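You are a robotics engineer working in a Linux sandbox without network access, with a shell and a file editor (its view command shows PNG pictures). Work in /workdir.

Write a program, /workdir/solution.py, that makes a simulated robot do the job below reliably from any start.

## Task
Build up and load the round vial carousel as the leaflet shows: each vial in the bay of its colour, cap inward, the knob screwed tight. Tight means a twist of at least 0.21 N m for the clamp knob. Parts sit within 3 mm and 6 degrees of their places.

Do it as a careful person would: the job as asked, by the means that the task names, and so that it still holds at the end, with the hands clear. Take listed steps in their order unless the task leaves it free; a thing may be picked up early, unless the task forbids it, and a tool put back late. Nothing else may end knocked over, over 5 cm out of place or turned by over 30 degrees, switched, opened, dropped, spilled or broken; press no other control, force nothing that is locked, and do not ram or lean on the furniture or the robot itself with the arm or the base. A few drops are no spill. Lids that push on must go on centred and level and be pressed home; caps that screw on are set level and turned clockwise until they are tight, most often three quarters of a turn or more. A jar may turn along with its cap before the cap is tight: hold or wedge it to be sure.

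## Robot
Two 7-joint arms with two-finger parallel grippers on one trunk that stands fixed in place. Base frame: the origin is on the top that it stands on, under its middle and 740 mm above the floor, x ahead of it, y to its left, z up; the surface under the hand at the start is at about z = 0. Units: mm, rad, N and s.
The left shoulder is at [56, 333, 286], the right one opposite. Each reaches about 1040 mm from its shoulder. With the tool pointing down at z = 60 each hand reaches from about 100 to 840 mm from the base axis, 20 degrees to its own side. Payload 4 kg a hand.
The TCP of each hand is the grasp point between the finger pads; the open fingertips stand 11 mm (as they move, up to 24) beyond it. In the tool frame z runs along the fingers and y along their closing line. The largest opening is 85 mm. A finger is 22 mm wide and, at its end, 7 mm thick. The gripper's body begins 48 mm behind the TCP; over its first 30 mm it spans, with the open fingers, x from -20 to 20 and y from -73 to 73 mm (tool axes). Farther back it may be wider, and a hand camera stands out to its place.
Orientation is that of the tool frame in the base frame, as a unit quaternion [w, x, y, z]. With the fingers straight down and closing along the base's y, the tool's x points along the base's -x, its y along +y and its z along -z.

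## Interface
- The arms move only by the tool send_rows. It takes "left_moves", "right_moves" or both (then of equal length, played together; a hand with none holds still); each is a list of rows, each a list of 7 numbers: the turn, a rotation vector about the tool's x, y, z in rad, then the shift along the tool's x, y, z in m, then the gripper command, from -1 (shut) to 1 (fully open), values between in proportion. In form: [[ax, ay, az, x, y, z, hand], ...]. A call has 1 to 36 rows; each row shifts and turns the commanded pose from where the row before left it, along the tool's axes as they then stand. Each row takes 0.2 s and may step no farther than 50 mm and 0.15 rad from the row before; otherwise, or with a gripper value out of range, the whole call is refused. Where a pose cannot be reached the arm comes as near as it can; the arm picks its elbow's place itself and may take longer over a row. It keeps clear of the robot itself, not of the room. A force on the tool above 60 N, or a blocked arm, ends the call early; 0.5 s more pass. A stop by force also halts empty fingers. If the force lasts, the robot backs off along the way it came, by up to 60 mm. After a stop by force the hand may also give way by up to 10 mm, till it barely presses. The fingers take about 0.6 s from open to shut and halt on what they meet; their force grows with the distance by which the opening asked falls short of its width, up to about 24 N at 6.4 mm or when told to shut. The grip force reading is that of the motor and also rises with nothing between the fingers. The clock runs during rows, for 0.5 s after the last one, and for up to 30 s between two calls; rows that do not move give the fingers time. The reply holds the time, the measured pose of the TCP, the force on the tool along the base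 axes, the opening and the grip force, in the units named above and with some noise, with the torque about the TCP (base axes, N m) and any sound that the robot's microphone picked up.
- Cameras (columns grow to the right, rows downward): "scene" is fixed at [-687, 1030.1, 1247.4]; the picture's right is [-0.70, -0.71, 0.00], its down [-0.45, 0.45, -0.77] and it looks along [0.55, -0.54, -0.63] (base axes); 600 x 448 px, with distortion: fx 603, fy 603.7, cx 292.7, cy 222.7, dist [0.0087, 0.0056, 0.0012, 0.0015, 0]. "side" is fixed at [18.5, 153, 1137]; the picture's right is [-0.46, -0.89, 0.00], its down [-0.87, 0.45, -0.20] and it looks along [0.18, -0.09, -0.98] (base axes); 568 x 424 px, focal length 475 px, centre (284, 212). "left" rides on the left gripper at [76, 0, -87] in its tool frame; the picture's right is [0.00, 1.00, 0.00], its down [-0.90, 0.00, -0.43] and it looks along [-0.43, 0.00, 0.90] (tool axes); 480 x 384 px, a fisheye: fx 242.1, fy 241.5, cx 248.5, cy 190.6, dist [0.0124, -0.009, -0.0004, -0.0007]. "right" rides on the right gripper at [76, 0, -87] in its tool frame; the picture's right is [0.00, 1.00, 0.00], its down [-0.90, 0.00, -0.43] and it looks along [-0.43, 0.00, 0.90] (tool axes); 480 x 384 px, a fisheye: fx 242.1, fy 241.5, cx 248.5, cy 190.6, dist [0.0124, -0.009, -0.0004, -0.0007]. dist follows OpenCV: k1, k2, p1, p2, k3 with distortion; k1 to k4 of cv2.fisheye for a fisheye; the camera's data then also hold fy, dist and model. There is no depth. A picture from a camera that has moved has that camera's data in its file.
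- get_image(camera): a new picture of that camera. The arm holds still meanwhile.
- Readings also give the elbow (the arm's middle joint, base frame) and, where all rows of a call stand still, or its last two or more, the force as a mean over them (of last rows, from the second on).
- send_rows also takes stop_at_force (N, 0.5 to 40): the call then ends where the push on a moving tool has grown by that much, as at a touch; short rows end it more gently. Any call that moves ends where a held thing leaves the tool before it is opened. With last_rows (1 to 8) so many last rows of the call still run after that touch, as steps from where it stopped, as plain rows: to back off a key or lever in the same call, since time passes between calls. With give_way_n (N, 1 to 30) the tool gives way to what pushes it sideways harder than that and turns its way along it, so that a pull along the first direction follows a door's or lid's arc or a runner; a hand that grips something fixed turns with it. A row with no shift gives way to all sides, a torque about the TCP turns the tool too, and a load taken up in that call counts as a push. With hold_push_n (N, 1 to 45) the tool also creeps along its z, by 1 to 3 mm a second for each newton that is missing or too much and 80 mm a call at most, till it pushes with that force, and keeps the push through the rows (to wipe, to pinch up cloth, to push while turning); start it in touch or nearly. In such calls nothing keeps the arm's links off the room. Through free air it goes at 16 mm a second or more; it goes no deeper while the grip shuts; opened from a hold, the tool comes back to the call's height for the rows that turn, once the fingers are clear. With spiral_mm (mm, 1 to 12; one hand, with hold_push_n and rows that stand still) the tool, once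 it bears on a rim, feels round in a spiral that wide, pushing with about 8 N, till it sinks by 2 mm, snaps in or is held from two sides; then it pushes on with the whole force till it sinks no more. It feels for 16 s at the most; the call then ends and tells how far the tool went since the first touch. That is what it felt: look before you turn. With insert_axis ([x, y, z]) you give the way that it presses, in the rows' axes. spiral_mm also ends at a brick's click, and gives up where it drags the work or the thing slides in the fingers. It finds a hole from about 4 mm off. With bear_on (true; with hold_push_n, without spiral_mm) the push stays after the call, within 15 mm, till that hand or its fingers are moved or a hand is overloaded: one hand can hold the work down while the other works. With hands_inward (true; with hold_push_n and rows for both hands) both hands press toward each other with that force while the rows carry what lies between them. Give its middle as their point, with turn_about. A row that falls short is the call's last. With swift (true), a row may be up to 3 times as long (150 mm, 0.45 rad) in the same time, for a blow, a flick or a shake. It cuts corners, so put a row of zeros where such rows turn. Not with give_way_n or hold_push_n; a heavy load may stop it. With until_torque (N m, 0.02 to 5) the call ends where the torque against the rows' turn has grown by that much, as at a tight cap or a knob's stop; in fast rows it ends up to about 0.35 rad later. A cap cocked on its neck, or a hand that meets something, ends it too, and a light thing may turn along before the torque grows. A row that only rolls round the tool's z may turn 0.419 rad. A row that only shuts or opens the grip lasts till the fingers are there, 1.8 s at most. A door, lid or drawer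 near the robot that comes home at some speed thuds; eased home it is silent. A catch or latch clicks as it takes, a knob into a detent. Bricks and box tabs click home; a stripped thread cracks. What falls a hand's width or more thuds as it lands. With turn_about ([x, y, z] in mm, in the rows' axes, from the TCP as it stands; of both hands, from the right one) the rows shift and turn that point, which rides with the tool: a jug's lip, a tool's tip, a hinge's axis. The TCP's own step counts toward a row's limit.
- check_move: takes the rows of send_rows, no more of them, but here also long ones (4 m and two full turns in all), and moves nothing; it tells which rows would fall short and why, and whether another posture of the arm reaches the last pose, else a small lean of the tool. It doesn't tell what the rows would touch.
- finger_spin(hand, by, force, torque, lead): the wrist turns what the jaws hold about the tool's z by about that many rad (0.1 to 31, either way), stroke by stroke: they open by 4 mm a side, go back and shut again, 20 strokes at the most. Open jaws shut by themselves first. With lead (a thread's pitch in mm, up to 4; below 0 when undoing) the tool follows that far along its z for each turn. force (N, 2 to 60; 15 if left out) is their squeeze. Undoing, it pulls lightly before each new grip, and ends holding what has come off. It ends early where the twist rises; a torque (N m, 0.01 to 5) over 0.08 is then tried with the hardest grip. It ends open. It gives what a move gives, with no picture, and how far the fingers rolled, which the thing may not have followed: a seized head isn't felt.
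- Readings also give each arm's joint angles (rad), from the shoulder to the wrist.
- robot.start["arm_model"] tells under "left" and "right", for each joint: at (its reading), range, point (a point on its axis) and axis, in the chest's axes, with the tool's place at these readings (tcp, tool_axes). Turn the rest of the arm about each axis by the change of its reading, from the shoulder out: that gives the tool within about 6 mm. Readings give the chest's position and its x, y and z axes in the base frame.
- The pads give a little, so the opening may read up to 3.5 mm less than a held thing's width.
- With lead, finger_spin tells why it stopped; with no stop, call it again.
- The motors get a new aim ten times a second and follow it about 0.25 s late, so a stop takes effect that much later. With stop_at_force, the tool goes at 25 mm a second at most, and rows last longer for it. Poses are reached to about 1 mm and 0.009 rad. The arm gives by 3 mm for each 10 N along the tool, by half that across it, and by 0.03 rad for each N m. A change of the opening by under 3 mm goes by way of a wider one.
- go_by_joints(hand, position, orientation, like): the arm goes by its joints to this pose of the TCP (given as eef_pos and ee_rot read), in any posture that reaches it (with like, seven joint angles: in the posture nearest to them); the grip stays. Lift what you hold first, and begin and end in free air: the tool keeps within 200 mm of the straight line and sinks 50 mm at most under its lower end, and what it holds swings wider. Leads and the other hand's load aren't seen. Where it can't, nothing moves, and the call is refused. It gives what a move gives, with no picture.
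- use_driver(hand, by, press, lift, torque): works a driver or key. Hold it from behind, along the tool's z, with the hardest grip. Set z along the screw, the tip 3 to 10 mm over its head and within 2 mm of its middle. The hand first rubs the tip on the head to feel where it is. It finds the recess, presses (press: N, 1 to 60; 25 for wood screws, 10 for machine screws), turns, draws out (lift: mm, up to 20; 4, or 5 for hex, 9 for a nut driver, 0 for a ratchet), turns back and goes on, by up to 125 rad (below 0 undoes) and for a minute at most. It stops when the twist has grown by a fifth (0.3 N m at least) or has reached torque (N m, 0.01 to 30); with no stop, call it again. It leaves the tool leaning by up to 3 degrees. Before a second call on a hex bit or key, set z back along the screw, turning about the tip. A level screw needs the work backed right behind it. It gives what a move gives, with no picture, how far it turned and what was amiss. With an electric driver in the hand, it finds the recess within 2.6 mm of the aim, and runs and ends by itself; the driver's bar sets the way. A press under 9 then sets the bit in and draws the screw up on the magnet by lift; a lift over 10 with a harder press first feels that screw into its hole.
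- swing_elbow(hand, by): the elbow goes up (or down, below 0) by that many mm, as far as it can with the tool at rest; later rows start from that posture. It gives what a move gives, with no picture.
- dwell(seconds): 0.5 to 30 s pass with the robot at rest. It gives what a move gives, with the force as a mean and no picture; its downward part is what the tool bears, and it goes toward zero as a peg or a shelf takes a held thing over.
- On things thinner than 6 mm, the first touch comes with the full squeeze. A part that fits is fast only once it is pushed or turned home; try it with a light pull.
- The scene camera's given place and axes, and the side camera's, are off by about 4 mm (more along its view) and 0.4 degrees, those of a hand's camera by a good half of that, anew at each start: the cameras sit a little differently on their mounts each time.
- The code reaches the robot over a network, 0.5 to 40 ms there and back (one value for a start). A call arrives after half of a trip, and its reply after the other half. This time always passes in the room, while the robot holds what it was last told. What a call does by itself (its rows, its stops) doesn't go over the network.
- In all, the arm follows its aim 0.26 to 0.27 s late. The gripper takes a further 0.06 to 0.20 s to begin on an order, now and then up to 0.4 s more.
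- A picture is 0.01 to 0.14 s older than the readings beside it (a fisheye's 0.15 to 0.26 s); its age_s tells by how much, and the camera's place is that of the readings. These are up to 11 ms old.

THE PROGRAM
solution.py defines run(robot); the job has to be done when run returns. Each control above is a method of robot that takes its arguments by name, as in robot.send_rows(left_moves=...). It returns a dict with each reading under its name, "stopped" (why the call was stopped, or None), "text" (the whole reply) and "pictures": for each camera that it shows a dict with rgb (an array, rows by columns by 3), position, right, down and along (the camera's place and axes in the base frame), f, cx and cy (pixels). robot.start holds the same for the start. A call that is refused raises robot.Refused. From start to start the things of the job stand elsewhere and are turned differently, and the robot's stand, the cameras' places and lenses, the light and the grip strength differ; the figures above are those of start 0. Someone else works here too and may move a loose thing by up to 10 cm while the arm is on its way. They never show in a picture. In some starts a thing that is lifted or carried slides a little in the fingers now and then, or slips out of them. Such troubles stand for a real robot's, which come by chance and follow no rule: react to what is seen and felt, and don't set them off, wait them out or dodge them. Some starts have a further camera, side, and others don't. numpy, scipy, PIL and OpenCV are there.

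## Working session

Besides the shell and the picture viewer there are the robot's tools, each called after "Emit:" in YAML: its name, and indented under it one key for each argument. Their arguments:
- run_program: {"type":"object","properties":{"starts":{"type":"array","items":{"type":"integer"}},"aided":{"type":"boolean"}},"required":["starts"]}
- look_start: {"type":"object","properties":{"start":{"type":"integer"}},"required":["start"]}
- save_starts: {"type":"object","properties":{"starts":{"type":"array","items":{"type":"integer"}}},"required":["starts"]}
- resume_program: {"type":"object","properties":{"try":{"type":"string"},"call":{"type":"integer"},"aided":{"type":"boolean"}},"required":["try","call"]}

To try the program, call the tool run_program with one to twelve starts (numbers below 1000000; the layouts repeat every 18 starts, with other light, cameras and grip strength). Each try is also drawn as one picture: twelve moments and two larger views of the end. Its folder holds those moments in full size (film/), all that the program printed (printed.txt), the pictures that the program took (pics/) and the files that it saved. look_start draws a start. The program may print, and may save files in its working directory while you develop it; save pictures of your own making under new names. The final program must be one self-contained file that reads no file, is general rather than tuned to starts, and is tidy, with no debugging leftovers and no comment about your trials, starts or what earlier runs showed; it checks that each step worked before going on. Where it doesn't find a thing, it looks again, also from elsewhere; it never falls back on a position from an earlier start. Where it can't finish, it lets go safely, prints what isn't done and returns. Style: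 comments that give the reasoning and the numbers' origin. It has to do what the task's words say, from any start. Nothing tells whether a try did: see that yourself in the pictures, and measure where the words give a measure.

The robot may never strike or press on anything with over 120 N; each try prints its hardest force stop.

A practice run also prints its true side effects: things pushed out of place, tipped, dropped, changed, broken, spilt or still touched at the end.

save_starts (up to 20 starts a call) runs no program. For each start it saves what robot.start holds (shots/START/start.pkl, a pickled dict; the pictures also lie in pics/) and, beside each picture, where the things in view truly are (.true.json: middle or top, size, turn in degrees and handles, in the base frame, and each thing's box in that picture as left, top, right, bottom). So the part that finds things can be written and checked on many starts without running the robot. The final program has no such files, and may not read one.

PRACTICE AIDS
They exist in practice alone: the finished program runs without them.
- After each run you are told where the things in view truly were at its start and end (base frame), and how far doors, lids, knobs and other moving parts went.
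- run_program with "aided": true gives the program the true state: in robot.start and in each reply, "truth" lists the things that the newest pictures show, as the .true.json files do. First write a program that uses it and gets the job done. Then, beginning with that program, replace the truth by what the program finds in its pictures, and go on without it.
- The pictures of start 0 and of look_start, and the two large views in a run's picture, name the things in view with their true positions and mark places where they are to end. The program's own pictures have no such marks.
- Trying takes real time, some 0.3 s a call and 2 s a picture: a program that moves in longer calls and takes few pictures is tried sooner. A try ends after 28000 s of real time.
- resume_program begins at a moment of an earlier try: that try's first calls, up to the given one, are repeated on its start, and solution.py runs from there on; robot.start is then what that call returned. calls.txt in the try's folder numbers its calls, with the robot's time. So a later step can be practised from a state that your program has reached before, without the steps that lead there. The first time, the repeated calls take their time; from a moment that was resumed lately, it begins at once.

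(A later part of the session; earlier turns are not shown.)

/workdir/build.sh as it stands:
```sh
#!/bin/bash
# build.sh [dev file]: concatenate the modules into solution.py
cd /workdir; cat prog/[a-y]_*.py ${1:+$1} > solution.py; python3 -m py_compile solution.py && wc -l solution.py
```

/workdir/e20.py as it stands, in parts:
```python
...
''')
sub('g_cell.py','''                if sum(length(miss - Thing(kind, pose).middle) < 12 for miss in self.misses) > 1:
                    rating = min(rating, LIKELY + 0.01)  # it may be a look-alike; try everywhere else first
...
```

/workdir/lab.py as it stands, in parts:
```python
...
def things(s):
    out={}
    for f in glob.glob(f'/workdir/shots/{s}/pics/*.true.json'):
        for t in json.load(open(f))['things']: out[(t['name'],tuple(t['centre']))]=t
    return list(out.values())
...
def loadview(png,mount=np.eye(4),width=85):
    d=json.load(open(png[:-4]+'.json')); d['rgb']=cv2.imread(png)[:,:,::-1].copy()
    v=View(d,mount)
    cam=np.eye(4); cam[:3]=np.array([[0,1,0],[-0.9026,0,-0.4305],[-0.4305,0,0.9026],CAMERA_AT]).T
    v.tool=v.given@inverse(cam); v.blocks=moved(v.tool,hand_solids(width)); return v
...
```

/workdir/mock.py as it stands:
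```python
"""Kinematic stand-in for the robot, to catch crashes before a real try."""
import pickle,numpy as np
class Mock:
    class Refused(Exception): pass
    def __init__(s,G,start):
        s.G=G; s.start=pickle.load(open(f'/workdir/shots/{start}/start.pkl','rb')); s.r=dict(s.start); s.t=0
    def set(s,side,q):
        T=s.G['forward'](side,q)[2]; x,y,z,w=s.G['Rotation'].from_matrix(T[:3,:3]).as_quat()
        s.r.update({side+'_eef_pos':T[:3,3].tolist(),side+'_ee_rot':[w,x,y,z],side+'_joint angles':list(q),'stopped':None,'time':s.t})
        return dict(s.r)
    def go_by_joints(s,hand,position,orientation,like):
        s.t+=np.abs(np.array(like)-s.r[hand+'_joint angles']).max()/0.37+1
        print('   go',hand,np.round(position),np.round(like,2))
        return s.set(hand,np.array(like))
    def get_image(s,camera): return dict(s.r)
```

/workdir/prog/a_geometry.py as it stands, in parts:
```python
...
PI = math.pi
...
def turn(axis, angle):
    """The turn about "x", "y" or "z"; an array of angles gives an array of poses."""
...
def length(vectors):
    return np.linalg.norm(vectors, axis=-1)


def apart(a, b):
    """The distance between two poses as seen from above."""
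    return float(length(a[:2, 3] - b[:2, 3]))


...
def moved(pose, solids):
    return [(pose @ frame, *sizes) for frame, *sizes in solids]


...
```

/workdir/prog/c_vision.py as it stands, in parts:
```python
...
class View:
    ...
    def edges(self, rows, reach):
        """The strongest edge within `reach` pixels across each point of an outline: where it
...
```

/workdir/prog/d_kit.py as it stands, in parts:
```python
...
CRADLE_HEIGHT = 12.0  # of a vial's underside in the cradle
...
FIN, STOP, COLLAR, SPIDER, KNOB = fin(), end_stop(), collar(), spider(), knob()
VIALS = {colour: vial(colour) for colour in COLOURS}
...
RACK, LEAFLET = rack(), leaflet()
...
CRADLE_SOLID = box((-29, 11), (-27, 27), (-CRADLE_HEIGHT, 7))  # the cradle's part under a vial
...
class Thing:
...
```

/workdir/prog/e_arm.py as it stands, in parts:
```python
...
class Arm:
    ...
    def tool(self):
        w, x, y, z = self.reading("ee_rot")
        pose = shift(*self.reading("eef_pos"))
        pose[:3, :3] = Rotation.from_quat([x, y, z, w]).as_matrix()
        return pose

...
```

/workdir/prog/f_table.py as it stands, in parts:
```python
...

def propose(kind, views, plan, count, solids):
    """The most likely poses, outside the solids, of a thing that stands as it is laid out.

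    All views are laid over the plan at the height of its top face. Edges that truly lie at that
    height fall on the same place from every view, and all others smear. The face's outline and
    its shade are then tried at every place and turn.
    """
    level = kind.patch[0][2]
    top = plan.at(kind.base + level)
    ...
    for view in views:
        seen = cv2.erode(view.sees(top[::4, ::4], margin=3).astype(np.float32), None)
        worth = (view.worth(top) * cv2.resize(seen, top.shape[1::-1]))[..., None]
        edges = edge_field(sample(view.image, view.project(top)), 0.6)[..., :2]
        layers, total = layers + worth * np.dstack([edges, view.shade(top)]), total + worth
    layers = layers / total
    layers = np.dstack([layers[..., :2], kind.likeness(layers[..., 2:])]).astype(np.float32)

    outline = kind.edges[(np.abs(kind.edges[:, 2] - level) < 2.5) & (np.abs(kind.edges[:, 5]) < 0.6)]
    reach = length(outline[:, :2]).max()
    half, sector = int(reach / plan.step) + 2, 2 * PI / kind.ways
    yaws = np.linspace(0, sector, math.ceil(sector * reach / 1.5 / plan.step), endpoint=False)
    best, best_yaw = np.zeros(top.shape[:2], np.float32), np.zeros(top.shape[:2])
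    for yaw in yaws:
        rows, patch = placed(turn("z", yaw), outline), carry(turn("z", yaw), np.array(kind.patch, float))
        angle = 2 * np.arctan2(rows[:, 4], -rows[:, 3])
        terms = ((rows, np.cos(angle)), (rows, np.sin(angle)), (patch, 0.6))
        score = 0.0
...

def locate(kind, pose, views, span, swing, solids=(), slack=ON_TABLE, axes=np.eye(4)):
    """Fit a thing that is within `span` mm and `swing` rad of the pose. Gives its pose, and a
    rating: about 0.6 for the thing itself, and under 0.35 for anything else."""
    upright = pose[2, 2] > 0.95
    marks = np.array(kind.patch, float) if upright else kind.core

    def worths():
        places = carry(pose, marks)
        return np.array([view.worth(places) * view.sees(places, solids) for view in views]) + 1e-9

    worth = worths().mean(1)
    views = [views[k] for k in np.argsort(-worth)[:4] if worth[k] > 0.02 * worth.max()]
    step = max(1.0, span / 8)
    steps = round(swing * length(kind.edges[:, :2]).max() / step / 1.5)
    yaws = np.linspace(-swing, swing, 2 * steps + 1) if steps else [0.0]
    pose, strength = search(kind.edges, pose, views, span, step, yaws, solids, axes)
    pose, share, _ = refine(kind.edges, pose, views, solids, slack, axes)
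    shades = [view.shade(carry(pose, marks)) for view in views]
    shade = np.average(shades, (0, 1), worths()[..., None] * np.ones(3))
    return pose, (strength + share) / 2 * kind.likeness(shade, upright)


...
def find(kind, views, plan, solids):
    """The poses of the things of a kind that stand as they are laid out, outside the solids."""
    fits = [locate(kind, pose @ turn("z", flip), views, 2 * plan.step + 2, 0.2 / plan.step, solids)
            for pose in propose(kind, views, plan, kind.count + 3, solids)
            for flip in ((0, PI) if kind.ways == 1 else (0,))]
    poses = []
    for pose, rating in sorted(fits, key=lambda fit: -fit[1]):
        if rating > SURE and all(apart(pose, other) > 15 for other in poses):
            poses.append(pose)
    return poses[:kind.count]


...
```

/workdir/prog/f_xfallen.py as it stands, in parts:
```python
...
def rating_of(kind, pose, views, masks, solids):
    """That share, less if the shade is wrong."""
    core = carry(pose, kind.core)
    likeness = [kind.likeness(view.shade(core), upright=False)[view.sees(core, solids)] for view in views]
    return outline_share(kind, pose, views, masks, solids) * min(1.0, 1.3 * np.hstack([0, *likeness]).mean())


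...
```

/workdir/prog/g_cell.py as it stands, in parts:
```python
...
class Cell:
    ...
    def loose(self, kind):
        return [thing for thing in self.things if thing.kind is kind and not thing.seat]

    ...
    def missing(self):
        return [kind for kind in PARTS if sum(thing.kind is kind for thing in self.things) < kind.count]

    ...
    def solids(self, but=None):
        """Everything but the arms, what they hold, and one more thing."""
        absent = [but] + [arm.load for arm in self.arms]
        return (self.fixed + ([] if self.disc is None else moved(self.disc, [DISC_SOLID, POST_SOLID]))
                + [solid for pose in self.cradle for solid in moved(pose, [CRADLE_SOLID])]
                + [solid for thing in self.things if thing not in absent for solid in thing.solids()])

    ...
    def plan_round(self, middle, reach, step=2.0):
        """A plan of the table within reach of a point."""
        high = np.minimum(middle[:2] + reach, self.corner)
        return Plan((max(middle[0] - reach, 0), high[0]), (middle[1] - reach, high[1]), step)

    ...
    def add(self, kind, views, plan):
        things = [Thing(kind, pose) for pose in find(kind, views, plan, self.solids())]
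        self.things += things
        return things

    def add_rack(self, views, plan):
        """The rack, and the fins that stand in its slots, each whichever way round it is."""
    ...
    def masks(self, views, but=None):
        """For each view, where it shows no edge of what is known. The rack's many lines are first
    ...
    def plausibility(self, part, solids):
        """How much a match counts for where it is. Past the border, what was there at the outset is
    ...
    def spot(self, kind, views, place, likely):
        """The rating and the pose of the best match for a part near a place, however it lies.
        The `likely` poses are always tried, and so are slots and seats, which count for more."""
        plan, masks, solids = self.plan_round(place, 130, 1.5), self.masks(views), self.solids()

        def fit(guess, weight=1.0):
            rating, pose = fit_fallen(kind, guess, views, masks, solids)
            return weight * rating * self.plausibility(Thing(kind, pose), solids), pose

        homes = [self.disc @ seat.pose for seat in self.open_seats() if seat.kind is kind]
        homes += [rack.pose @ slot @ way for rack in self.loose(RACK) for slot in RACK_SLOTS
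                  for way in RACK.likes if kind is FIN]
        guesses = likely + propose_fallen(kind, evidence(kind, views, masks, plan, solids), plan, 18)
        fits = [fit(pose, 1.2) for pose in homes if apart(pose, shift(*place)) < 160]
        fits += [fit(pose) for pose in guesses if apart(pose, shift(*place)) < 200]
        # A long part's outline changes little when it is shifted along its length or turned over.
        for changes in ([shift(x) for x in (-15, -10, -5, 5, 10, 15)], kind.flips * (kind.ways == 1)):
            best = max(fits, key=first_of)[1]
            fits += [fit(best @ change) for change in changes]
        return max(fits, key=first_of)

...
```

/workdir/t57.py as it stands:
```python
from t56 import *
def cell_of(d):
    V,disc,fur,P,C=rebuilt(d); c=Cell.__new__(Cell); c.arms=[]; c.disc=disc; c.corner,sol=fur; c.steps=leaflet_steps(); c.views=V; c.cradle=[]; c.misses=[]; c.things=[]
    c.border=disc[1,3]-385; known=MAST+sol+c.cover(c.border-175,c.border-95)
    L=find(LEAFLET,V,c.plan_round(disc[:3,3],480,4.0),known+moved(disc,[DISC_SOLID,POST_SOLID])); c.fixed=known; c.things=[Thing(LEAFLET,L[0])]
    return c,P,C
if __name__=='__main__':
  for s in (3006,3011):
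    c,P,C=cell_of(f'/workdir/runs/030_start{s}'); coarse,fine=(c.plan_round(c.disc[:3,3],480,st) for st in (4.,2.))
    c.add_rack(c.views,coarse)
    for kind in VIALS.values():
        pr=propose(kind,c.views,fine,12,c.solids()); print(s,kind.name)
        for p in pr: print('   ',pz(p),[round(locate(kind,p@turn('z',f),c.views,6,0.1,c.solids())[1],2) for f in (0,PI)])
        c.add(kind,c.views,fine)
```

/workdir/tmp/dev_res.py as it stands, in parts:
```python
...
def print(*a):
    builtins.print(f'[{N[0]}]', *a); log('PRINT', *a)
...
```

```bash
cd /workdir; export OMP_NUM_THREADS=1 OPENBLAS_NUM_THREADS=1; cat > t59.py <<'E'
from t57 import *
import inspect,re
src=open('/workdir/prog/f_table.py').read()
psrc=src[src.index('def propose('):src.index('def locate(')]
exec(psrc.replace('def propose(','def propose2(').replace('(np.abs(kind.edges[:, 5]) < 0.6)]','(np.abs(kind.edges[:, 5]) < 0.6) & (kind.edges[:, 12] == 0)]'))
def one(d):
    try: c,P,C=cell_of(d)
    except Exception as e: return os.path.basename(d)+' ERR '+repr(e)
    coarse,fine=(c.plan_round(c.disc[:3,3],480,st) for st in (4.,2.))
    c.add_rack(c.views,coarse); out=[]
    for kind in VIALS.values():
        res=[]
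        for pf,span in ((propose,6),(propose,13),(propose2,13)):
            pr=pf(kind,c.views,fine,4,c.solids())
            fits=sorted([(*locate(kind,p@turn('z',f),c.views,span,0.15 if span>6 else 0.1,c.solids()),p) for p in pr for f in (0,PI)],key=lambda f:-f[1])
            res.append(fits)
        best=max((f[0] for f in res if f),key=lambda f:f[1],default=None)
        if best is None: out.append('none'); continue
        txt=''
        for fits in res:
            same=[f for f in fits if apart(f[0],best[0])<4 and f[0][:3,0]@best[0][:3,0]>0.98]; other=[f for f in fits if not any(f is g for g in same)]
            txt+=' %.2f/%.2f/%2.0f'%(max([f[1] for f in same],default=0),max([f[1] for f in other],default=0),min([apart(f[2],best[0]) for f in fits],default=99))
        out.append(txt); c.things.append(Thing(kind,best[0]))
    return os.path.basename(d)+' |'.join(out)
if __name__=='__main__':
    D=sorted(glob.glob('/workdir/runs/030_*')+glob.glob('/workdir/runs/028_*')+glob.glob('/workdir/runs/026_*'))
    with Pool(2) as p:
        for r in p.imap(one,D): print(r,flush=True)
E
time timeout 560 python t59.py
```

```text
026_start1001 0.52/0.42/ 6 0.52/0.37/ 6 0.53/0.42/ 2 | 0.53/0.45/ 5 0.53/0.45/ 5 0.52/0.43/ 2 | 0.46/0.35/10 0.54/0.42/10 0.55/0.42/ 1 | 0.57/0.46/ 3 0.57/0.46/ 3 0.57/0.46/ 3
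026_start1002 0.56/0.41/ 8 0.58/0.41/ 8 0.58/0.41/ 2 | 0.53/0.37/ 7 0.54/0.37/ 7 0.55/0.37/ 3 | 0.55/0.39/ 8 0.56/0.38/ 8 0.56/0.39/ 1 | 0.62/0.41/ 4 0.62/0.42/ 4 0.61/0.00/ 3
026_start1004 0.46/0.34/ 9 0.56/0.41/ 9 0.53/0.35/ 3 | 0.50/0.36/ 3 0.54/0.00/ 3 0.57/0.41/ 2 | 0.46/0.32/ 8 0.51/0.00/ 8 0.51/0.00/ 1 | 0.55/0.40/ 4 0.55/0.00/ 4 0.55/0.39/ 1
026_start1008 0.63/0.44/ 7 0.62/0.44/ 7 0.61/0.43/ 1 | 0.57/0.42/ 7 0.58/0.37/ 7 0.58/0.00/ 4 | 0.56/0.40/10 0.60/0.44/10 0.60/0.26/ 1 | 0.62/0.46/ 5 0.64/0.00/ 5 0.64/0.00/ 3
026_start1013 0.48/0.34/ 7 0.53/0.00/ 7 0.56/0.40/ 1 | 0.55/0.44/ 5 0.54/0.43/ 5 0.54/0.44/ 2 | 0.51/0.37/10 0.54/0.02/10 0.55/0.40/ 2 | 0.56/0.42/ 2 0.58/0.44/ 2 0.59/0.44/ 2
026_start1029 0.61/0.41/ 7 0.64/0.43/ 7 0.65/0.44/ 2 | 0.51/0.39/ 3 0.54/0.43/ 3 0.60/0.46/ 3 | 0.63/0.45/ 7 0.64/0.46/ 7 0.64/0.46/ 3 | 0.56/0.43/ 2 0.61/0.00/ 2 0.64/0.48/ 2
026_start1046 0.60/0.41/ 7 0.59/0.41/ 7 0.53/0.37/ 5 | 0.61/0.45/ 5 0.61/0.34/ 5 0.61/0.00/ 1 | 0.61/0.44/ 6 0.61/0.43/ 6 0.60/0.00/ 1 | 0.64/0.44/ 7 0.63/0.00/ 7 0.64/0.00/ 2
026_start1048 0.42/0.31/12 0.54/0.36/12 0.53/0.00/ 3 | 0.53/0.42/ 1 0.55/0.43/ 1 0.55/0.42/ 4 | 0.40/0.27/11 0.52/0.36/11 0.52/0.00/ 1 | 0.57/0.43/ 5 0.57/0.43/ 5 0.57/0.42/ 2
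026_start1051 0.51/0.40/ 3 0.52/0.40/ 3 0.51/0.40/ 2 | 0.59/0.45/ 6 0.59/0.46/ 6 0.59/0.46/ 2 | 0.53/0.39/ 2 0.54/0.39/ 2 0.54/0.00/ 2 | 0.57/0.42/ 4 0.60/0.43/ 4 0.63/0.46/ 1
026_start1053 0.45/0.24/11 0.59/0.40/11 0.59/0.40/ 3 | 0.57/0.44/ 3 0.57/0.44/ 3 0.57/0.44/ 2 | 0.46/0.32/11 0.58/0.44/11 0.58/0.44/ 3 | 0.63/0.45/ 3 0.63/0.45/ 3 0.62/0.45/ 2
026_start1054 0.53/0.41/ 7 0.53/0.42/ 7 0.54/0.43/ 3 | 0.47/0.41/10 0.57/0.45/10 0.55/0.45/ 4 | 0.54/0.39/ 6 0.54/0.40/ 6 0.58/0.00/ 1 | 0.56/0.44/ 6 0.57/0.44/ 6 0.57/0.44/ 2
026_start1057 0.56/0.41/ 8 0.63/0.43/ 8 0.62/0.44/ 2 | 0.59/0.44/ 6 0.59/0.00/ 6 0.59/0.00/ 3 | 0.60/0.40/ 8 0.61/0.42/ 8 0.60/0.00/ 1 | 0.62/0.43/ 5 0.63/0.00/ 5 0.62/0.00/ 2
028_start1002 0.54/0.39/ 8 0.58/0.40/ 8 0.56/0.38/ 4 | 0.47/0.33/ 2 0.51/0.34/ 2 0.52/0.38/ 3 | 0.55/0.39/ 8 0.58/0.39/ 8 0.57/0.38/ 1 | 0.63/0.42/ 4 0.62/0.41/ 4 0.62/0.41/ 2
028_start1004 0.47/0.35/10 0.57/0.42/10 0.57/0.41/ 2 | 0.52/0.36/ 3 0.54/0.00/ 3 0.57/0.42/ 2 | 0.53/0.37/ 2 0.52/0.36/ 2 0.53/0.00/ 1 | 0.58/0.41/ 4 0.58/0.00/ 4 0.58/0.42/ 3
028_start1029 0.65/0.44/ 7 0.64/0.44/ 7 0.65/0.44/ 5 | 0.51/0.41/ 3 0.53/0.43/ 3 0.59/0.46/ 3 | 0.60/0.45/ 3 0.62/0.00/ 3 0.62/0.47/ 3 | 0.55/0.41/ 2 0.58/0.00/ 2 0.64/0.48/ 2
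028_start1051 0.52/0.41/ 5 0.53/0.42/ 5 0.52/0.41/ 1 | 0.58/0.45/ 2 0.58/0.46/ 2 0.58/0.45/ 4 | 0.53/0.40/ 2 0.54/0.03/ 2 0.54/0.09/ 2 | 0.58/0.42/ 4 0.61/0.44/ 4 0.63/0.44/ 2
028_start1057 0.57/0.43/ 8 0.61/0.46/ 8 0.61/0.46/ 2 | 0.59/0.44/ 6 0.59/0.00/ 6 0.59/0.43/ 2 | 0.61/0.42/ 3 0.60/0.28/ 3 0.60/0.00/ 1 | 0.62/0.42/ 5 0.62/0.00/ 5 0.61/0.00/ 2
028_start2000 0.57/0.39/ 8 0.58/0.41/ 8 0.58/0.41/ 1 | 0.61/0.43/ 4 0.60/0.00/ 4 0.60/0.42/ 2 | 0.56/0.41/ 7 0.57/0.41/ 7 0.57/0.42/ 2 | 0.63/0.45/ 7 0.63/0.00/ 7 0.62/0.00/ 1
028_start2001 0.53/0.39/ 8 0.59/0.44/ 8 0.58/0.46/ 5 | 0.48/0.34/ 3 0.50/0.00/ 3 0.53/0.43/ 3 | 0.56/0.43/ 7 0.57/0.44/ 7 0.57/0.44/ 3 | 0.61/0.46/ 2 0.62/0.00/ 2 0.62/0.47/ 2
028_start2002 0.45/0.31/11 0.53/0.34/11 0.53/0.00/ 2 | 0.57/0.43/ 1 0.57/0.43/ 1 0.58/0.43/ 3 | 0.49/0.34/10 0.52/0.35/10 0.51/0.00/ 2 | 0.56/0.43/ 3 0.58/0.44/ 3 0.57/0.44/ 2
028_start2003 0.59/0.41/ 8 0.60/0.00/ 8 0.60/0.43/ 1 | 0.58/0.47/ 3 0.57/0.46/ 3 0.58/0.47/ 4 | 0.51/0.36/11 0.61/0.45/11 0.62/0.44/ 3 | 0.60/0.45/ 4 0.62/0.46/ 4 0.63/0.46/ 5
028_start2004 0.43/0.28/ 9 0.48/0.00/ 9 0.48/0.35/ 1 | 0.53/0.42/ 3 0.52/0.42/ 3 0.52/0.42/ 3 | 0.46/0.27/ 9 0.51/0.36/ 9 0.50/0.36/ 2 | 0.56/0.42/ 5 0.57/0.41/ 5 0.55/0.41/ 3
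028_start2005 0.48/0.38/ 5 0.50/0.40/ 5 0.53/0.41/ 2 | 0.60/0.48/ 2 0.60/0.48/ 2 0.59/0.48/ 4 | 0.54/0.42/ 4 0.54/0.00/ 4 0.54/0.42/ 1 | 0.63/0.44/ 4 0.64/0.44/ 4 0.64/0.43/ 2
028_start2006 0.55/0.39/ 8 0.61/0.44/ 8 0.61/0.43/ 2 | 0.56/0.45/ 4 0.56/0.45/ 4 0.56/0.45/ 2 | 0.62/0.43/ 4 0.61/0.43/ 4 0.62/0.43/ 1 | 0.62/0.47/ 2 0.62/0.47/ 2 0.62/0.47/ 1
030_start3001 0.50/0.33/10 0.57/0.42/10 0.58/0.42/ 2 | 0.57/0.44/ 3 0.57/0.45/ 3 0.57/0.00/ 2 | 0.57/0.42/ 4 0.56/0.07/ 4 0.57/0.42/ 1 | 0.58/0.43/ 5 0.58/0.00/ 5 0.59/0.00/ 2
030_start3002 0.51/0.38/ 9 0.62/0.44/ 9 0.61/0.44/ 1 | 0.58/0.43/ 3 0.59/0.44/ 3 0.61/0.44/ 5 | 0.49/0.30/10 0.60/0.00/10 0.59/0.43/ 1 | 0.61/0.45/ 5 0.61/0.00/ 5 0.60/0.45/ 2
030_start3003 0.39/0.30/ 9 0.44/0.00/ 9 0.45/0.00/ 3 | 0.49/0.43/10 0.53/0.40/10 0.54/0.00/ 5 | 0.41/0.33/ 7 0.46/0.38/ 7 0.46/0.00/ 2 | 0.44/0.39/ 5 0.51/0.44/ 5 0.53/0.00/ 2
030_start3004 0.53/0.39/ 7 0.54/0.39/ 7 0.54/0.40/ 2 | 0.56/0.40/ 3 0.55/0.41/ 3 0.56/0.41/ 2 | 0.58/0.40/ 5 0.57/0.35/ 5 0.57/0.40/ 2 | 0.61/0.47/ 5 0.60/0.36/ 5 0.60/0.47/ 2
030_start3005 0.54/0.40/ 6 0.53/0.39/ 6 0.53/0.39/ 2 | 0.61/0.46/ 4 0.60/0.30/ 4 0.61/0.00/ 1 | 0.45/0.31/11 0.58/0.41/11 0.57/0.41/ 3 | 0.68/0.49/ 5 0.69/0.36/ 5 0.69/0.49/ 2
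030_start3006 0.51/0.37/ 9 0.55/0.40/ 9 0.57/0.42/ 2 | 0.54/0.39/ 7 0.55/0.35/ 7 0.56/0.00/ 4 | 0.25/0.35/11 0.53/0.40/11 0.52/0.30/ 1 | 0.57/0.42/ 5 0.58/0.00/ 5 0.58/0.00/ 2
030_start3007 0.42/0.22/11 0.55/0.00/11 0.55/0.36/ 1 | 0.54/0.43/ 3 0.54/0.00/ 3 0.54/0.40/ 3 | 0.43/0.28/11 0.53/0.36/11 0.52/0.35/ 2 | 0.54/0.41/ 5 0.57/0.00/ 5 0.58/0.43/ 1
030_start3008 0.55/0.41/ 8 0.56/0.41/ 8 0.56/0.42/ 1 | 0.61/0.42/ 5 0.61/0.31/ 5 0.61/0.00/ 1 | 0.58/0.43/ 6 0.57/0.43/ 6 0.58/0.00/ 0 | 0.65/0.46/ 6 0.65/0.00/ 6 0.62/0.00/ 2
real	9m20.015s
user	0m0.390s
sys	0m0.042s
```

```bash
cd /workdir; for f in $(grep -l -i "fin is no longer" runs/0[23]*/printed.txt); do echo $f; grep -n -i -A14 "fin is no longer" $f | cut -c1-200 | head -40; done; grep -il "no longer" runs/*/printed.txt
```

```text
runs/026_start1029/printed.txt
4:[476] Trouble: the fin is no longer in its place
5-[762] Trouble: the right arm did not arrive: stopped (right hand): the held thing left the tool; the commanded pose is now the measured one
6-[820] Trouble: the fin seems to lie where no hand can take it
7-[847] Trouble: the fin seems to lie where no hand can take it
8-[979] Trouble: the fin seems to lie where no hand can take it
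9-[1003] Trouble: the fin seems to lie where no hand can take it
10-[1027] Trouble: the fin seems to lie where no hand can take it
11-[1051] Trouble: the fin seems to lie where no hand can take it
12-[1075] Trouble: the fin seems to lie where no hand can take it
13-[1099] Trouble: the fin seems to lie where no hand can take it
14-[1123] Trouble: the fin seems to lie where no hand can take it
15-[1147] Trouble: the fin seems to lie where no hand can take it
16-[1171] Trouble: the fin seems to lie where no hand can take it
17-[1195] Trouble: the fin seems to lie where no hand can take it
18-[1219] Trouble: the fin at the teal bay could not be put in its place
runs/026_start1051/printed.txt
3:[328] Trouble: the fin is no longer in its place
4-[548] Trouble: go_by_joints was refused: it found no way there; nothing moved
5-[840] Trouble: the end stop at the purple bay would not go in
6-[857] Trouble: the end stop is no longer in its place
7-[1233] The carousel is loaded and its knob is tight.
8-calls 1233 robot time 2810 real 4216
runs/019_start13/printed.txt
runs/019_start2/printed.txt
runs/020_start3/printed.txt
runs/021_start17/printed.txt
runs/021_start6/printed.txt
runs/021_start7/printed.txt
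runs/021_start8/printed.txt
runs/026_start1029/printed.txt
runs/026_start1051/printed.txt
runs/030_start3003/printed.txt
runs/030_start3005/printed.txt
runs/030_start3010/printed.txt
runs/030_start3012/printed.txt
```

```bash
cd /workdir; for f in runs/019_start13 runs/019_start2 runs/020_start3 runs/021_start17 runs/021_start6 runs/021_start7 runs/021_start8; do echo $f; grep -i "no longer" $f/printed.txt | cut -c1-160 | head -3; done; cat bench.py | head -60; ls tmp/*.pkl | grep -v -e sv_ -e cal -e stock | head -40
```

```text
runs/019_start13
[618] Trouble: the spider was no longer in its place
runs/019_start2
[395] Trouble: the end stop was no longer in its place
runs/020_start3
[732] Trouble: the knob is no longer in its place
runs/021_start17
[571] Trouble: the collar is no longer in its place
runs/021_start6
[775] Trouble: the knob is no longer in its place
runs/021_start7
[772] Trouble: the spider is no longer in its place
runs/021_start8
[649] Trouble: the collar is no longer in its place
# benchmark of the search for fallen parts, over all recorded searches
from t28 import *
import re
from multiprocessing import Pool
TN={'fin':'bay fin','end stop':'end stop'}
def cases(run,s):
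    n=0; out=[]; place=None; d=f'/workdir/runs/{run:03d}_start{s}'
    if not os.path.exists(d+'/states.pkl'): return []
    ST=pickle.load(open(d+'/states.pkl','rb')); S=pickle.load(open(d+'/shots.pkl','rb')); ep=0; first=True
    for l in open(d+'/log.txt',errors='ignore'):
        if l.startswith('   #'): n=int(l.split()[0][1:])
        if l.startswith('STATE'): ep=n
        if l.startswith('> look_round'): place=[float(x) for x in re.search(r'\[([^\]]*)\]',l)[1].split()]; a=st=n; first=True
        if l.startswith('< spot'):
            kind=re.search(r'< spot +([a-z ]+) =',l)[1]
            if n>a: span=(a+1,n)
            out.append(dict(run=run,s=s,st=st,span=span,kind=kind,place=place,ep=ep,close=not first,was=l.strip()[7:-7])); a=n; first=False
            m=re.search(r'= \([\d.]+ \[([^\]]*)\]',l)
            if m: place=[float(x) for x in m[1].split()][:2]+[0]
    for c in out:
        last=max(o['span'][1] for o in out if o['ep']==c['ep']); a=min(o['span'][0] for o in out if o['ep']==c['ep'])
        name=TN.get(c['kind'],c['kind'].replace(' vial',' cap vial')); k=KINDS[c['kind']]
        known=[carry(p,k.middle[None])[0] for nm,p,_,_ in ST[max(x for x in ST if x<=c['st'])]['things'] if nm==c['kind']]
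        T={}
        for x in S:
            if a<=x['n']<=last and x['truth']:
                for t in (x['truth']['things'] if isinstance(x['truth'],dict) else x['truth']):
                    if t['name']==name and all(length(np.array(t['centre'])-q)>6 for q in known): T[tuple(np.round(np.array(t['centre'])/4))]=t
        c['truth']=[(t['centre'],t['yaw'],t.get('tilt')) for t in T.values()]
    return out
def everything():
    return [c for d in sorted(glob.glob('/workdir/runs/0[2-9]*_start*')) for c in cases(int(d.split('/')[-1][:3]),int(d.split('start')[1]))]
def one(x):
    c=state(x['run'],x['s'],x['st']); V=views(x['run'],x['s'],*x['span'])
    if length(np.array(x['place'])-c.disc[:3,3])<220: c.see_disc(V)
    kind=KINDS[x['kind']]; t=time.time()
    r,p=c.spot(kind,V,np.array(x['place'],float),[]); m=Thing(kind,p).middle
    near=[t for t in x['truth'] if np.abs(np.array(t[0][:2])-x['place'][:2]).max()<115]
    err=min([length(np.array(t[0])-m) for t in x['truth']],default=-1)
    tag='HIT ' if 0<=err<7 else 'MISS' if near else 'none' if x['truth'] else '?   '
    return tag,r,f"{x['run']}/{x['s']} #{x['span'][0]} {kind.name} {len(V)}v{'c'*x['close']} {r:.2f} {desc(kind,p)} err {err:.0f} cpu {time.time()-t:.0f} {near[0] if near and tag=='MISS' else ''} was {x['was'].split('= (')[1][:4]}"
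if __name__=='__main__':
    C=everything(); mode=sys.argv[1]
    def isnear(x): return any(np.abs(np.array(t[0][:2])-x['place'][:2]).max()<115 for t in x['truth'])
    if mode=='list':
        seen=set()
        for x in C:
            key=(x['run'],x['s'],x['ep'],x['kind'])
            if key not in seen: seen.add(key); G=[o for o in C if (o['run'],o['s'],o['ep'],o['kind'])==key]; print(key,len(G),sum(map(isnear,G)),x['truth'])
        sys.exit()
    C=[x for x in C if {'near':isnear(x),'far':x['truth'] and not isnear(x),'other':not x['truth']}[mode]][::int(os.environ.get('STEP',1))]
    for tag,r,line in Pool(2).imap(one,C):
        if mode!='far' or r>float(os.environ.get('MIN',0.35)): print(tag,line,flush=True)
    print(len(C),'cases')
tmp/cands.pkl
tmp/found.pkl
tmp/insp.pkl
tmp/r42.pkl
tmp/reach_col.pkl
tmp/reach_fin.pkl
tmp/reach_sto.pkl
tmp/reach_via.pkl
tmp/survey.pkl
```

```bash
cd /workdir; export OMP_NUM_THREADS=1 OPENBLAS_NUM_THREADS=1; cat ed.py; python - <<'E'
from ed import *
import inspect
def rep(f,a,b):
    s=open('/workdir/prog/'+f).read(); assert s.count(a)==1,(f,a,s.count(a)); open('/workdir/prog/'+f,'w').write(s.replace(a,b))
rep('f_table.py','''    outline = kind.edges[(np.abs(kind.edges[:, 2] - level) < 2.5) & (np.abs(kind.edges[:, 5]) < 0.6)]
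''','''    sharp = kind.edges[kind.edges[:, 12] == 0]  # a round side shows no edge from above
    outline = sharp[(np.abs(sharp[:, 2] - level) < 2.5) & (np.abs(sharp[:, 5]) < 0.6)]
''')
rep('f_table.py','''    """The poses of the things of a kind that stand as they are laid out, outside the solids."""
    fits = [locate(kind, pose @ turn("z", flip), views, 2 * plan.step + 2, 0.2 / plan.step, solids)
''','''    """The poses of the things of a kind that stand as they are laid out, outside the solids.
    A proposal is good to about 5 mm; twice that is searched."""
    fits = [locate(kind, pose @ turn("z", flip), views, 10, 0.3 / plan.step, solids)
''')
rep('g_cell.py','''        # A long part's outline changes little''','''        # The cradle is known only by the vials that were seen in it; one more may lie there.
        for pose in find(kind, views, plan, solids) if kind.base == CRADLE_HEIGHT else []:
            weight = self.plausibility(Thing(kind, pose), solids + moved(pose, [CRADLE_SOLID]))
            fits.append((1.12 * weight * rating_of(kind, pose, views, masks, solids), pose))
        # A long part's outline changes little''')
E
cat > t60.py <<'E'
from t57 import *
for s,xy,yaw in ((3006,(225,-222.4),-111),(3011,(288.5,-230),-81)):
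    c,P,C=cell_of(f'/workdir/runs/030_start{s}'); coarse,fine=(c.plan_round(c.disc[:3,3],480,st) for st in (4.,2.))
    t=time.time(); c.add_rack(c.views,coarse)
    c.cradle=[v.pose for kind in VIALS.values() for v in c.add(kind,c.views,fine)]
    for kind in (SPIDER,COLLAR,STOP,KNOB): c.add(kind,c.views,fine)
    print(s,len(P),[k.name for k in c.missing()],time.time()-t)
    pink=c.loose(VIALS['pink'])[0]; print(pz(pink.pose)); c.things.remove(pink); c.cradle=[p for p in c.cradle if p is not pink.pose]
    T={v.side:v.table for v in c.views}; W=[]
    for p in P[14:62]:
        side=os.path.basename(p)[:-4].split('_')[1]; v=loadview(p,C[side]); v.table=T[side]; v.file=os.path.basename(p)
        aim=v.eye+240*v.tool[:3,:3]@(-0.2,0,0.98); v.aim=aim; W.append(v)
    groups=[]
    for v in W:
        if groups and length(groups[-1][-1].aim-v.aim)<25: groups[-1].append(v)
        else: groups.append([v])
    kind=VIALS['pink']
    for g in groups:
        place=g[0].aim*(1,1,0)
        if length(place[:2]-xy)<270 and len(g)>1:
            t=time.time(); r,p=c.spot(kind,g,place,[]); print('   spot',place,round(r,2),pz(p),p[2,:3],time.time()-t)
E
time python t60.py
```

```text
def sub(f,a,b,n=1):
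    f='/workdir/prog/'+f if '/' not in f else f
    s=open(f).read(); assert s.count(a)>=1,(f,a); open(f,'w').write(s.replace(a,b) if n==0 else s.replace(a,b,n))
def cut(f,a,b,new):
    """replace from the start of a up to (not including) b"""
    f='/workdir/prog/'+f if '/' not in f else f
    s=open(f).read(); i=s.index(a); j=s.index(b,i+1) if b else len(s); open(f,'w').write(s[:i]+new+s[j:])
3006 175 [] 23.43528461456299
[ 224.96 -222.44   12.   -111.73]
   spot [352.4  -38.67   0.  ] 0.21 [260.53  65.6   26.39  -2.01] [0.   0.3  0.96] 11.926053285598755
   spot [ 351.05 -225.82    0.  ] 0.7 [ 225.76 -222.16   12.   -113.89] [0. 0. 1.] 14.267350673675537
   spot [163.36 -38.09   0.  ] 0.2 [241.06  65.58  20.29 -90.54] [-0.42 -0.15  0.89] 11.784546852111816
   spot [ 161.04 -227.46    0.  ] 0.87 [ 225.42 -222.21   12.   -114.14] [0. 0. 1.] 10.403235673904419
   spot [ 228.64 -222.03   -0.  ] 0.73 [ 224.81 -221.73   12.   -113.9 ] [0. 0. 1.] 10.625928401947021
3011 173 [] 21.791074991226196
[ 288.47 -230.12   12.    -80.84]
   spot [351.77 -34.74   0.  ] 0.19 [ 258.29   59.41   20.31 -179.01] [ 0.05 -0.25  0.97] 10.22628903388977
   spot [ 351.9  -225.88   -0.  ] 0.66 [ 287.92 -229.33   12.    -80.82] [0. 0. 1.] 9.62283968925476
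   spot [162.76 -33.17   0.  ] 0.19 [ 248.86   56.32   25.42 -179.67] [-0.03 -0.34  0.94] 12.796960592269897
   spot [ 161.95 -226.64   -0.  ] 0.8 [ 289.09 -228.89   12.    -81.73] [0. 0. 1.] 10.597553730010986
   spot [ 281.4  -214.37   -0.  ] 0.71 [ 288.86 -228.86   12.    -81.63] [0. 0. 1.] 9.035217523574829
real	2m46.005s
user	2m37.592s
sys	0m7.105s
```

```bash
cd /workdir; export OMP_NUM_THREADS=1 OPENBLAS_NUM_THREADS=1; cat > t61.py <<'E'
from t57 import *
import lab
def one(d):
    log=[]; orig=lab.__dict__.setdefault('_loc',lab.locate)
    def loc(kind,*a,**k):
        r=orig(kind,*a,**k); log.append((kind,*r)); return r
    lab.locate=loc
    c,P,C=cell_of(d); coarse,fine=(c.plan_round(c.disc[:3,3],480,st) for st in (4.,2.))
    c.add_rack(c.views,coarse)
    c.cradle=[v.pose for kind in VIALS.values() for v in c.add(kind,c.views,fine)]
    for kind in (SPIDER,COLLAR,STOP,KNOB): c.add(kind,c.views,fine)
    out=''
    for name,kinds in (('leaf',[LEAFLET]),('rack',[RACK]),('fin',[FIN]),('vial',list(VIALS.values())),('spi',[SPIDER]),('col',[COLLAR]),('stop',[STOP]),('knob',[KNOB])):
        T=[t for t in c.things if t.kind in kinds]
        acc=[r for k,p,r in log if any(p is t.pose for t in T)]
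        rej=[r for k,p,r in log if k in kinds and all(apart(p,t.pose)>15 for t in T if t.kind is k)]
        out+=' %s %.2f/%.2f'%(name,min(acc,default=0),max(rej,default=0))
    return os.path.basename(d)[4:]+out+str([k.name for k in c.missing()])
if __name__=='__main__':
    D=sorted(glob.glob('/workdir/runs/030_*')+glob.glob('/workdir/runs/028_start200[0-5]'))
    with Pool(2) as p:
        for r in p.imap(one,D): print(r,flush=True)
E
time timeout 400 python t61.py; timeout 100 python bench.py list | grep vial
```

```text
start2000 leaf 0.62/0.40 rack 0.62/0.56 fin 0.57/0.00 vial 0.57/0.00 spi 0.72/0.00 col 0.66/0.17 stop 0.57/0.21 knob 0.73/0.40[]
start2001 leaf 0.66/0.40 rack 0.69/0.58 fin 0.57/0.00 vial 0.53/0.00 spi 0.70/0.00 col 0.65/0.20 stop 0.55/0.21 knob 0.75/0.41[]
start2002 leaf 0.68/0.42 rack 0.68/0.61 fin 0.61/0.00 vial 0.51/0.00 spi 0.70/0.22 col 0.71/0.23 stop 0.56/0.30 knob 0.70/0.37[]
start2003 leaf 0.63/0.44 rack 0.63/0.51 fin 0.57/0.00 vial 0.59/0.00 spi 0.75/0.00 col 0.66/0.30 stop 0.55/0.27 knob 0.77/0.37[]
start2004 leaf 0.58/0.39 rack 0.66/0.57 fin 0.56/0.00 vial 0.48/0.00 spi 0.62/0.27 col 0.64/0.24 stop 0.53/0.28 knob 0.69/0.36[]
start2005 leaf 0.60/0.39 rack 0.61/0.55 fin 0.57/0.00 vial 0.53/0.00 spi 0.69/0.00 col 0.71/0.14 stop 0.59/0.25 knob 0.72/0.42[]
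start3001 leaf 0.57/0.39 rack 0.63/0.53 fin 0.54/0.00 vial 0.56/0.00 spi 0.66/0.00 col 0.58/0.28 stop 0.54/0.23 knob 0.69/0.38[]
start3002 leaf 0.55/0.37 rack 0.70/0.59 fin 0.44/0.00 vial 0.60/0.00 spi 0.68/0.00 col 0.64/0.20 stop 0.56/0.27 knob 0.75/0.42[]
start3003 leaf 0.58/0.42 rack 0.66/0.57 fin 0.56/0.00 vial 0.45/0.00 spi 0.69/0.00 col 0.58/0.13 stop 0.47/0.27 knob 0.70/0.39[]
start3004 leaf 0.59/0.42 rack 0.72/0.62 fin 0.57/0.00 vial 0.54/0.00 spi 0.66/0.00 col 0.65/0.31 stop 0.60/0.23 knob 0.70/0.41[]
start3005 leaf 0.63/0.41 rack 0.67/0.57 fin 0.54/0.00 vial 0.54/0.00 spi 0.64/0.00 col 0.70/0.32 stop 0.56/0.23 knob 0.75/0.38[]
start3006 leaf 0.66/0.45 rack 0.67/0.56 fin 0.51/0.00 vial 0.52/0.29 spi 0.66/0.14 col 0.61/0.25 stop 0.52/0.20 knob 0.70/0.39[]
start3007 leaf 0.57/0.39 rack 0.69/0.61 fin 0.55/0.00 vial 0.52/0.00 spi 0.71/0.00 col 0.69/0.24 stop 0.58/0.25 knob 0.70/0.37[]
start3008 leaf 0.59/0.41 rack 0.62/0.51 fin 0.52/0.00 vial 0.57/0.00 spi 0.66/0.00 col 0.68/0.11 stop 0.52/0.22 knob 0.72/0.39[]
start3009 leaf 0.69/0.43 rack 0.65/0.52 fin 0.51/0.00 vial 0.50/0.05 spi 0.69/0.00 col 0.62/0.24 stop 0.50/0.20 knob 0.71/0.40[]
start3010 leaf 0.66/0.40 rack 0.68/0.62 fin 0.51/0.00 vial 0.53/0.00 spi 0.69/0.00 col 0.69/0.25 stop 0.55/0.19 knob 0.70/0.40[]
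start3011 leaf 0.58/0.41 rack 0.66/0.60 fin 0.59/0.00 vial 0.45/0.00 spi 0.67/0.00 col 0.60/0.25 stop 0.50/0.25 knob 0.66/0.41[]
start3012 leaf 0.63/0.40 rack 0.69/0.57 fin 0.58/0.00 vial 0.57/0.00 spi 0.66/0.00 col 0.68/0.30 stop 0.53/0.22 knob 0.75/0.38[]
real	3m50.276s
user	7m24.109s
sys	0m8.672s
Traceback (most recent call last):
  File "/workdir/bench.py", line 43, in <module>
    C=everything(); mode=sys.argv[1]
  File "/workdir/bench.py", line 32, in everything
    return [c for d in sorted(glob.glob('/workdir/runs/0[2-9]*_start*')) for c in cases(int(d.split('/')[-1][:3]),int(d.split('start')[1]))]
                                                                                  ~~~~~^^^^^^^^^^^^^^^^^^^^^^^^^^^^^^^^^^^^^^^^^^^^^^^^^^^^
  File "/workdir/bench.py", line 23, in cases
    known=[carry(p,k.middle[None])[0] for nm,p,_,_ in ST[max(x for x in ST if x<=c['st'])]['things'] if nm==c['kind']]
                                                         ~~~^^^^^^^^^^^^^^^^^^^^^^^^^^^^^
ValueError: max() iterable argument is empty
```

```bash
cd /workdir; export OMP_NUM_THREADS=1 OPENBLAS_NUM_THREADS=1; sed -i "s#glob.glob('/workdir/runs/0\[2-9\]\*_start\*')#glob.glob('/workdir/runs/02[0-8]_start*')#" bench.py; timeout 100 python bench.py list | grep vial; grep -i vial runs/0[12]*/printed.txt | grep -i -e slip -e left -e caught | cut -c1-180 | head
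```

```text
(no output)
```

```bash
cd /workdir; export OMP_NUM_THREADS=1 OPENBLAS_NUM_THREADS=1; cat > t62.py <<'E'
from t57 import *
for s,xy in ((3006,(225,-222.4)),(3011,(288.5,-230))):
    c,P,C=cell_of(f'/workdir/runs/030_start{s}')
    T={v.side:v.table for v in c.views}; W=[]
    for p in P[14:62]:
        side=os.path.basename(p)[:-4].split('_')[1]; v=loadview(p,C[side]); v.table=T[side]
        v.aim=v.eye+240*v.tool[:3,:3]@(-0.2,0,0.98); W.append(v)
    groups=[]
    for v in W:
        if groups and length(groups[-1][-1].aim-v.aim)<25: groups[-1].append(v)
        else: groups.append([v])
    for g in groups:
        if length(g[0].aim[:2]-xy)<170 and len(g)>1:
          for base in (12,24):
            kind=replace(VIALS['pink'],base=base); m=c.masks(g)
            F=find(kind,g,c.plan_round(g[0].aim,130,1.5),c.solids())
            print(s,base,[(pz(p),round(rating_of(kind,p,g,m,c.solids()),2)) for p in F])
E
time python t62.py
```

```text
3006 12 [(array([ 225.58, -222.11,   12.  , -113.08]), np.float32(0.6))]
3006 24 []
3006 12 [(array([ 225.42, -222.21,   12.  , -114.14]), np.float32(0.74))]
3006 24 []
3006 12 [(array([ 224.81, -221.73,   12.  , -113.9 ]), np.float32(0.62))]
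3006 24 []
3011 12 [(array([ 287.92, -229.33,   12.  ,  -80.82]), np.float32(0.56))]
3011 24 []
3011 12 [(array([ 289.09, -228.89,   12.  ,  -81.73]), np.float32(0.68))]
3011 24 []
3011 12 [(array([ 288.86, -228.86,   12.  ,  -81.63]), np.float32(0.6))]
3011 24 []
real	0m26.552s
user	0m25.887s
sys	0m0.656s
```

```bash
cd /workdir; ./build.sh; python -m pyflakes solution.py 2>/dev/null; python -c "import ast;ast.parse(open('solution.py').read())"; awk 'length>120' solution.py | wc -l; wc -l solution.py; cp solution.py tmp/final_v2.py
```

```text
2398 solution.py
0
2398 solution.py
```

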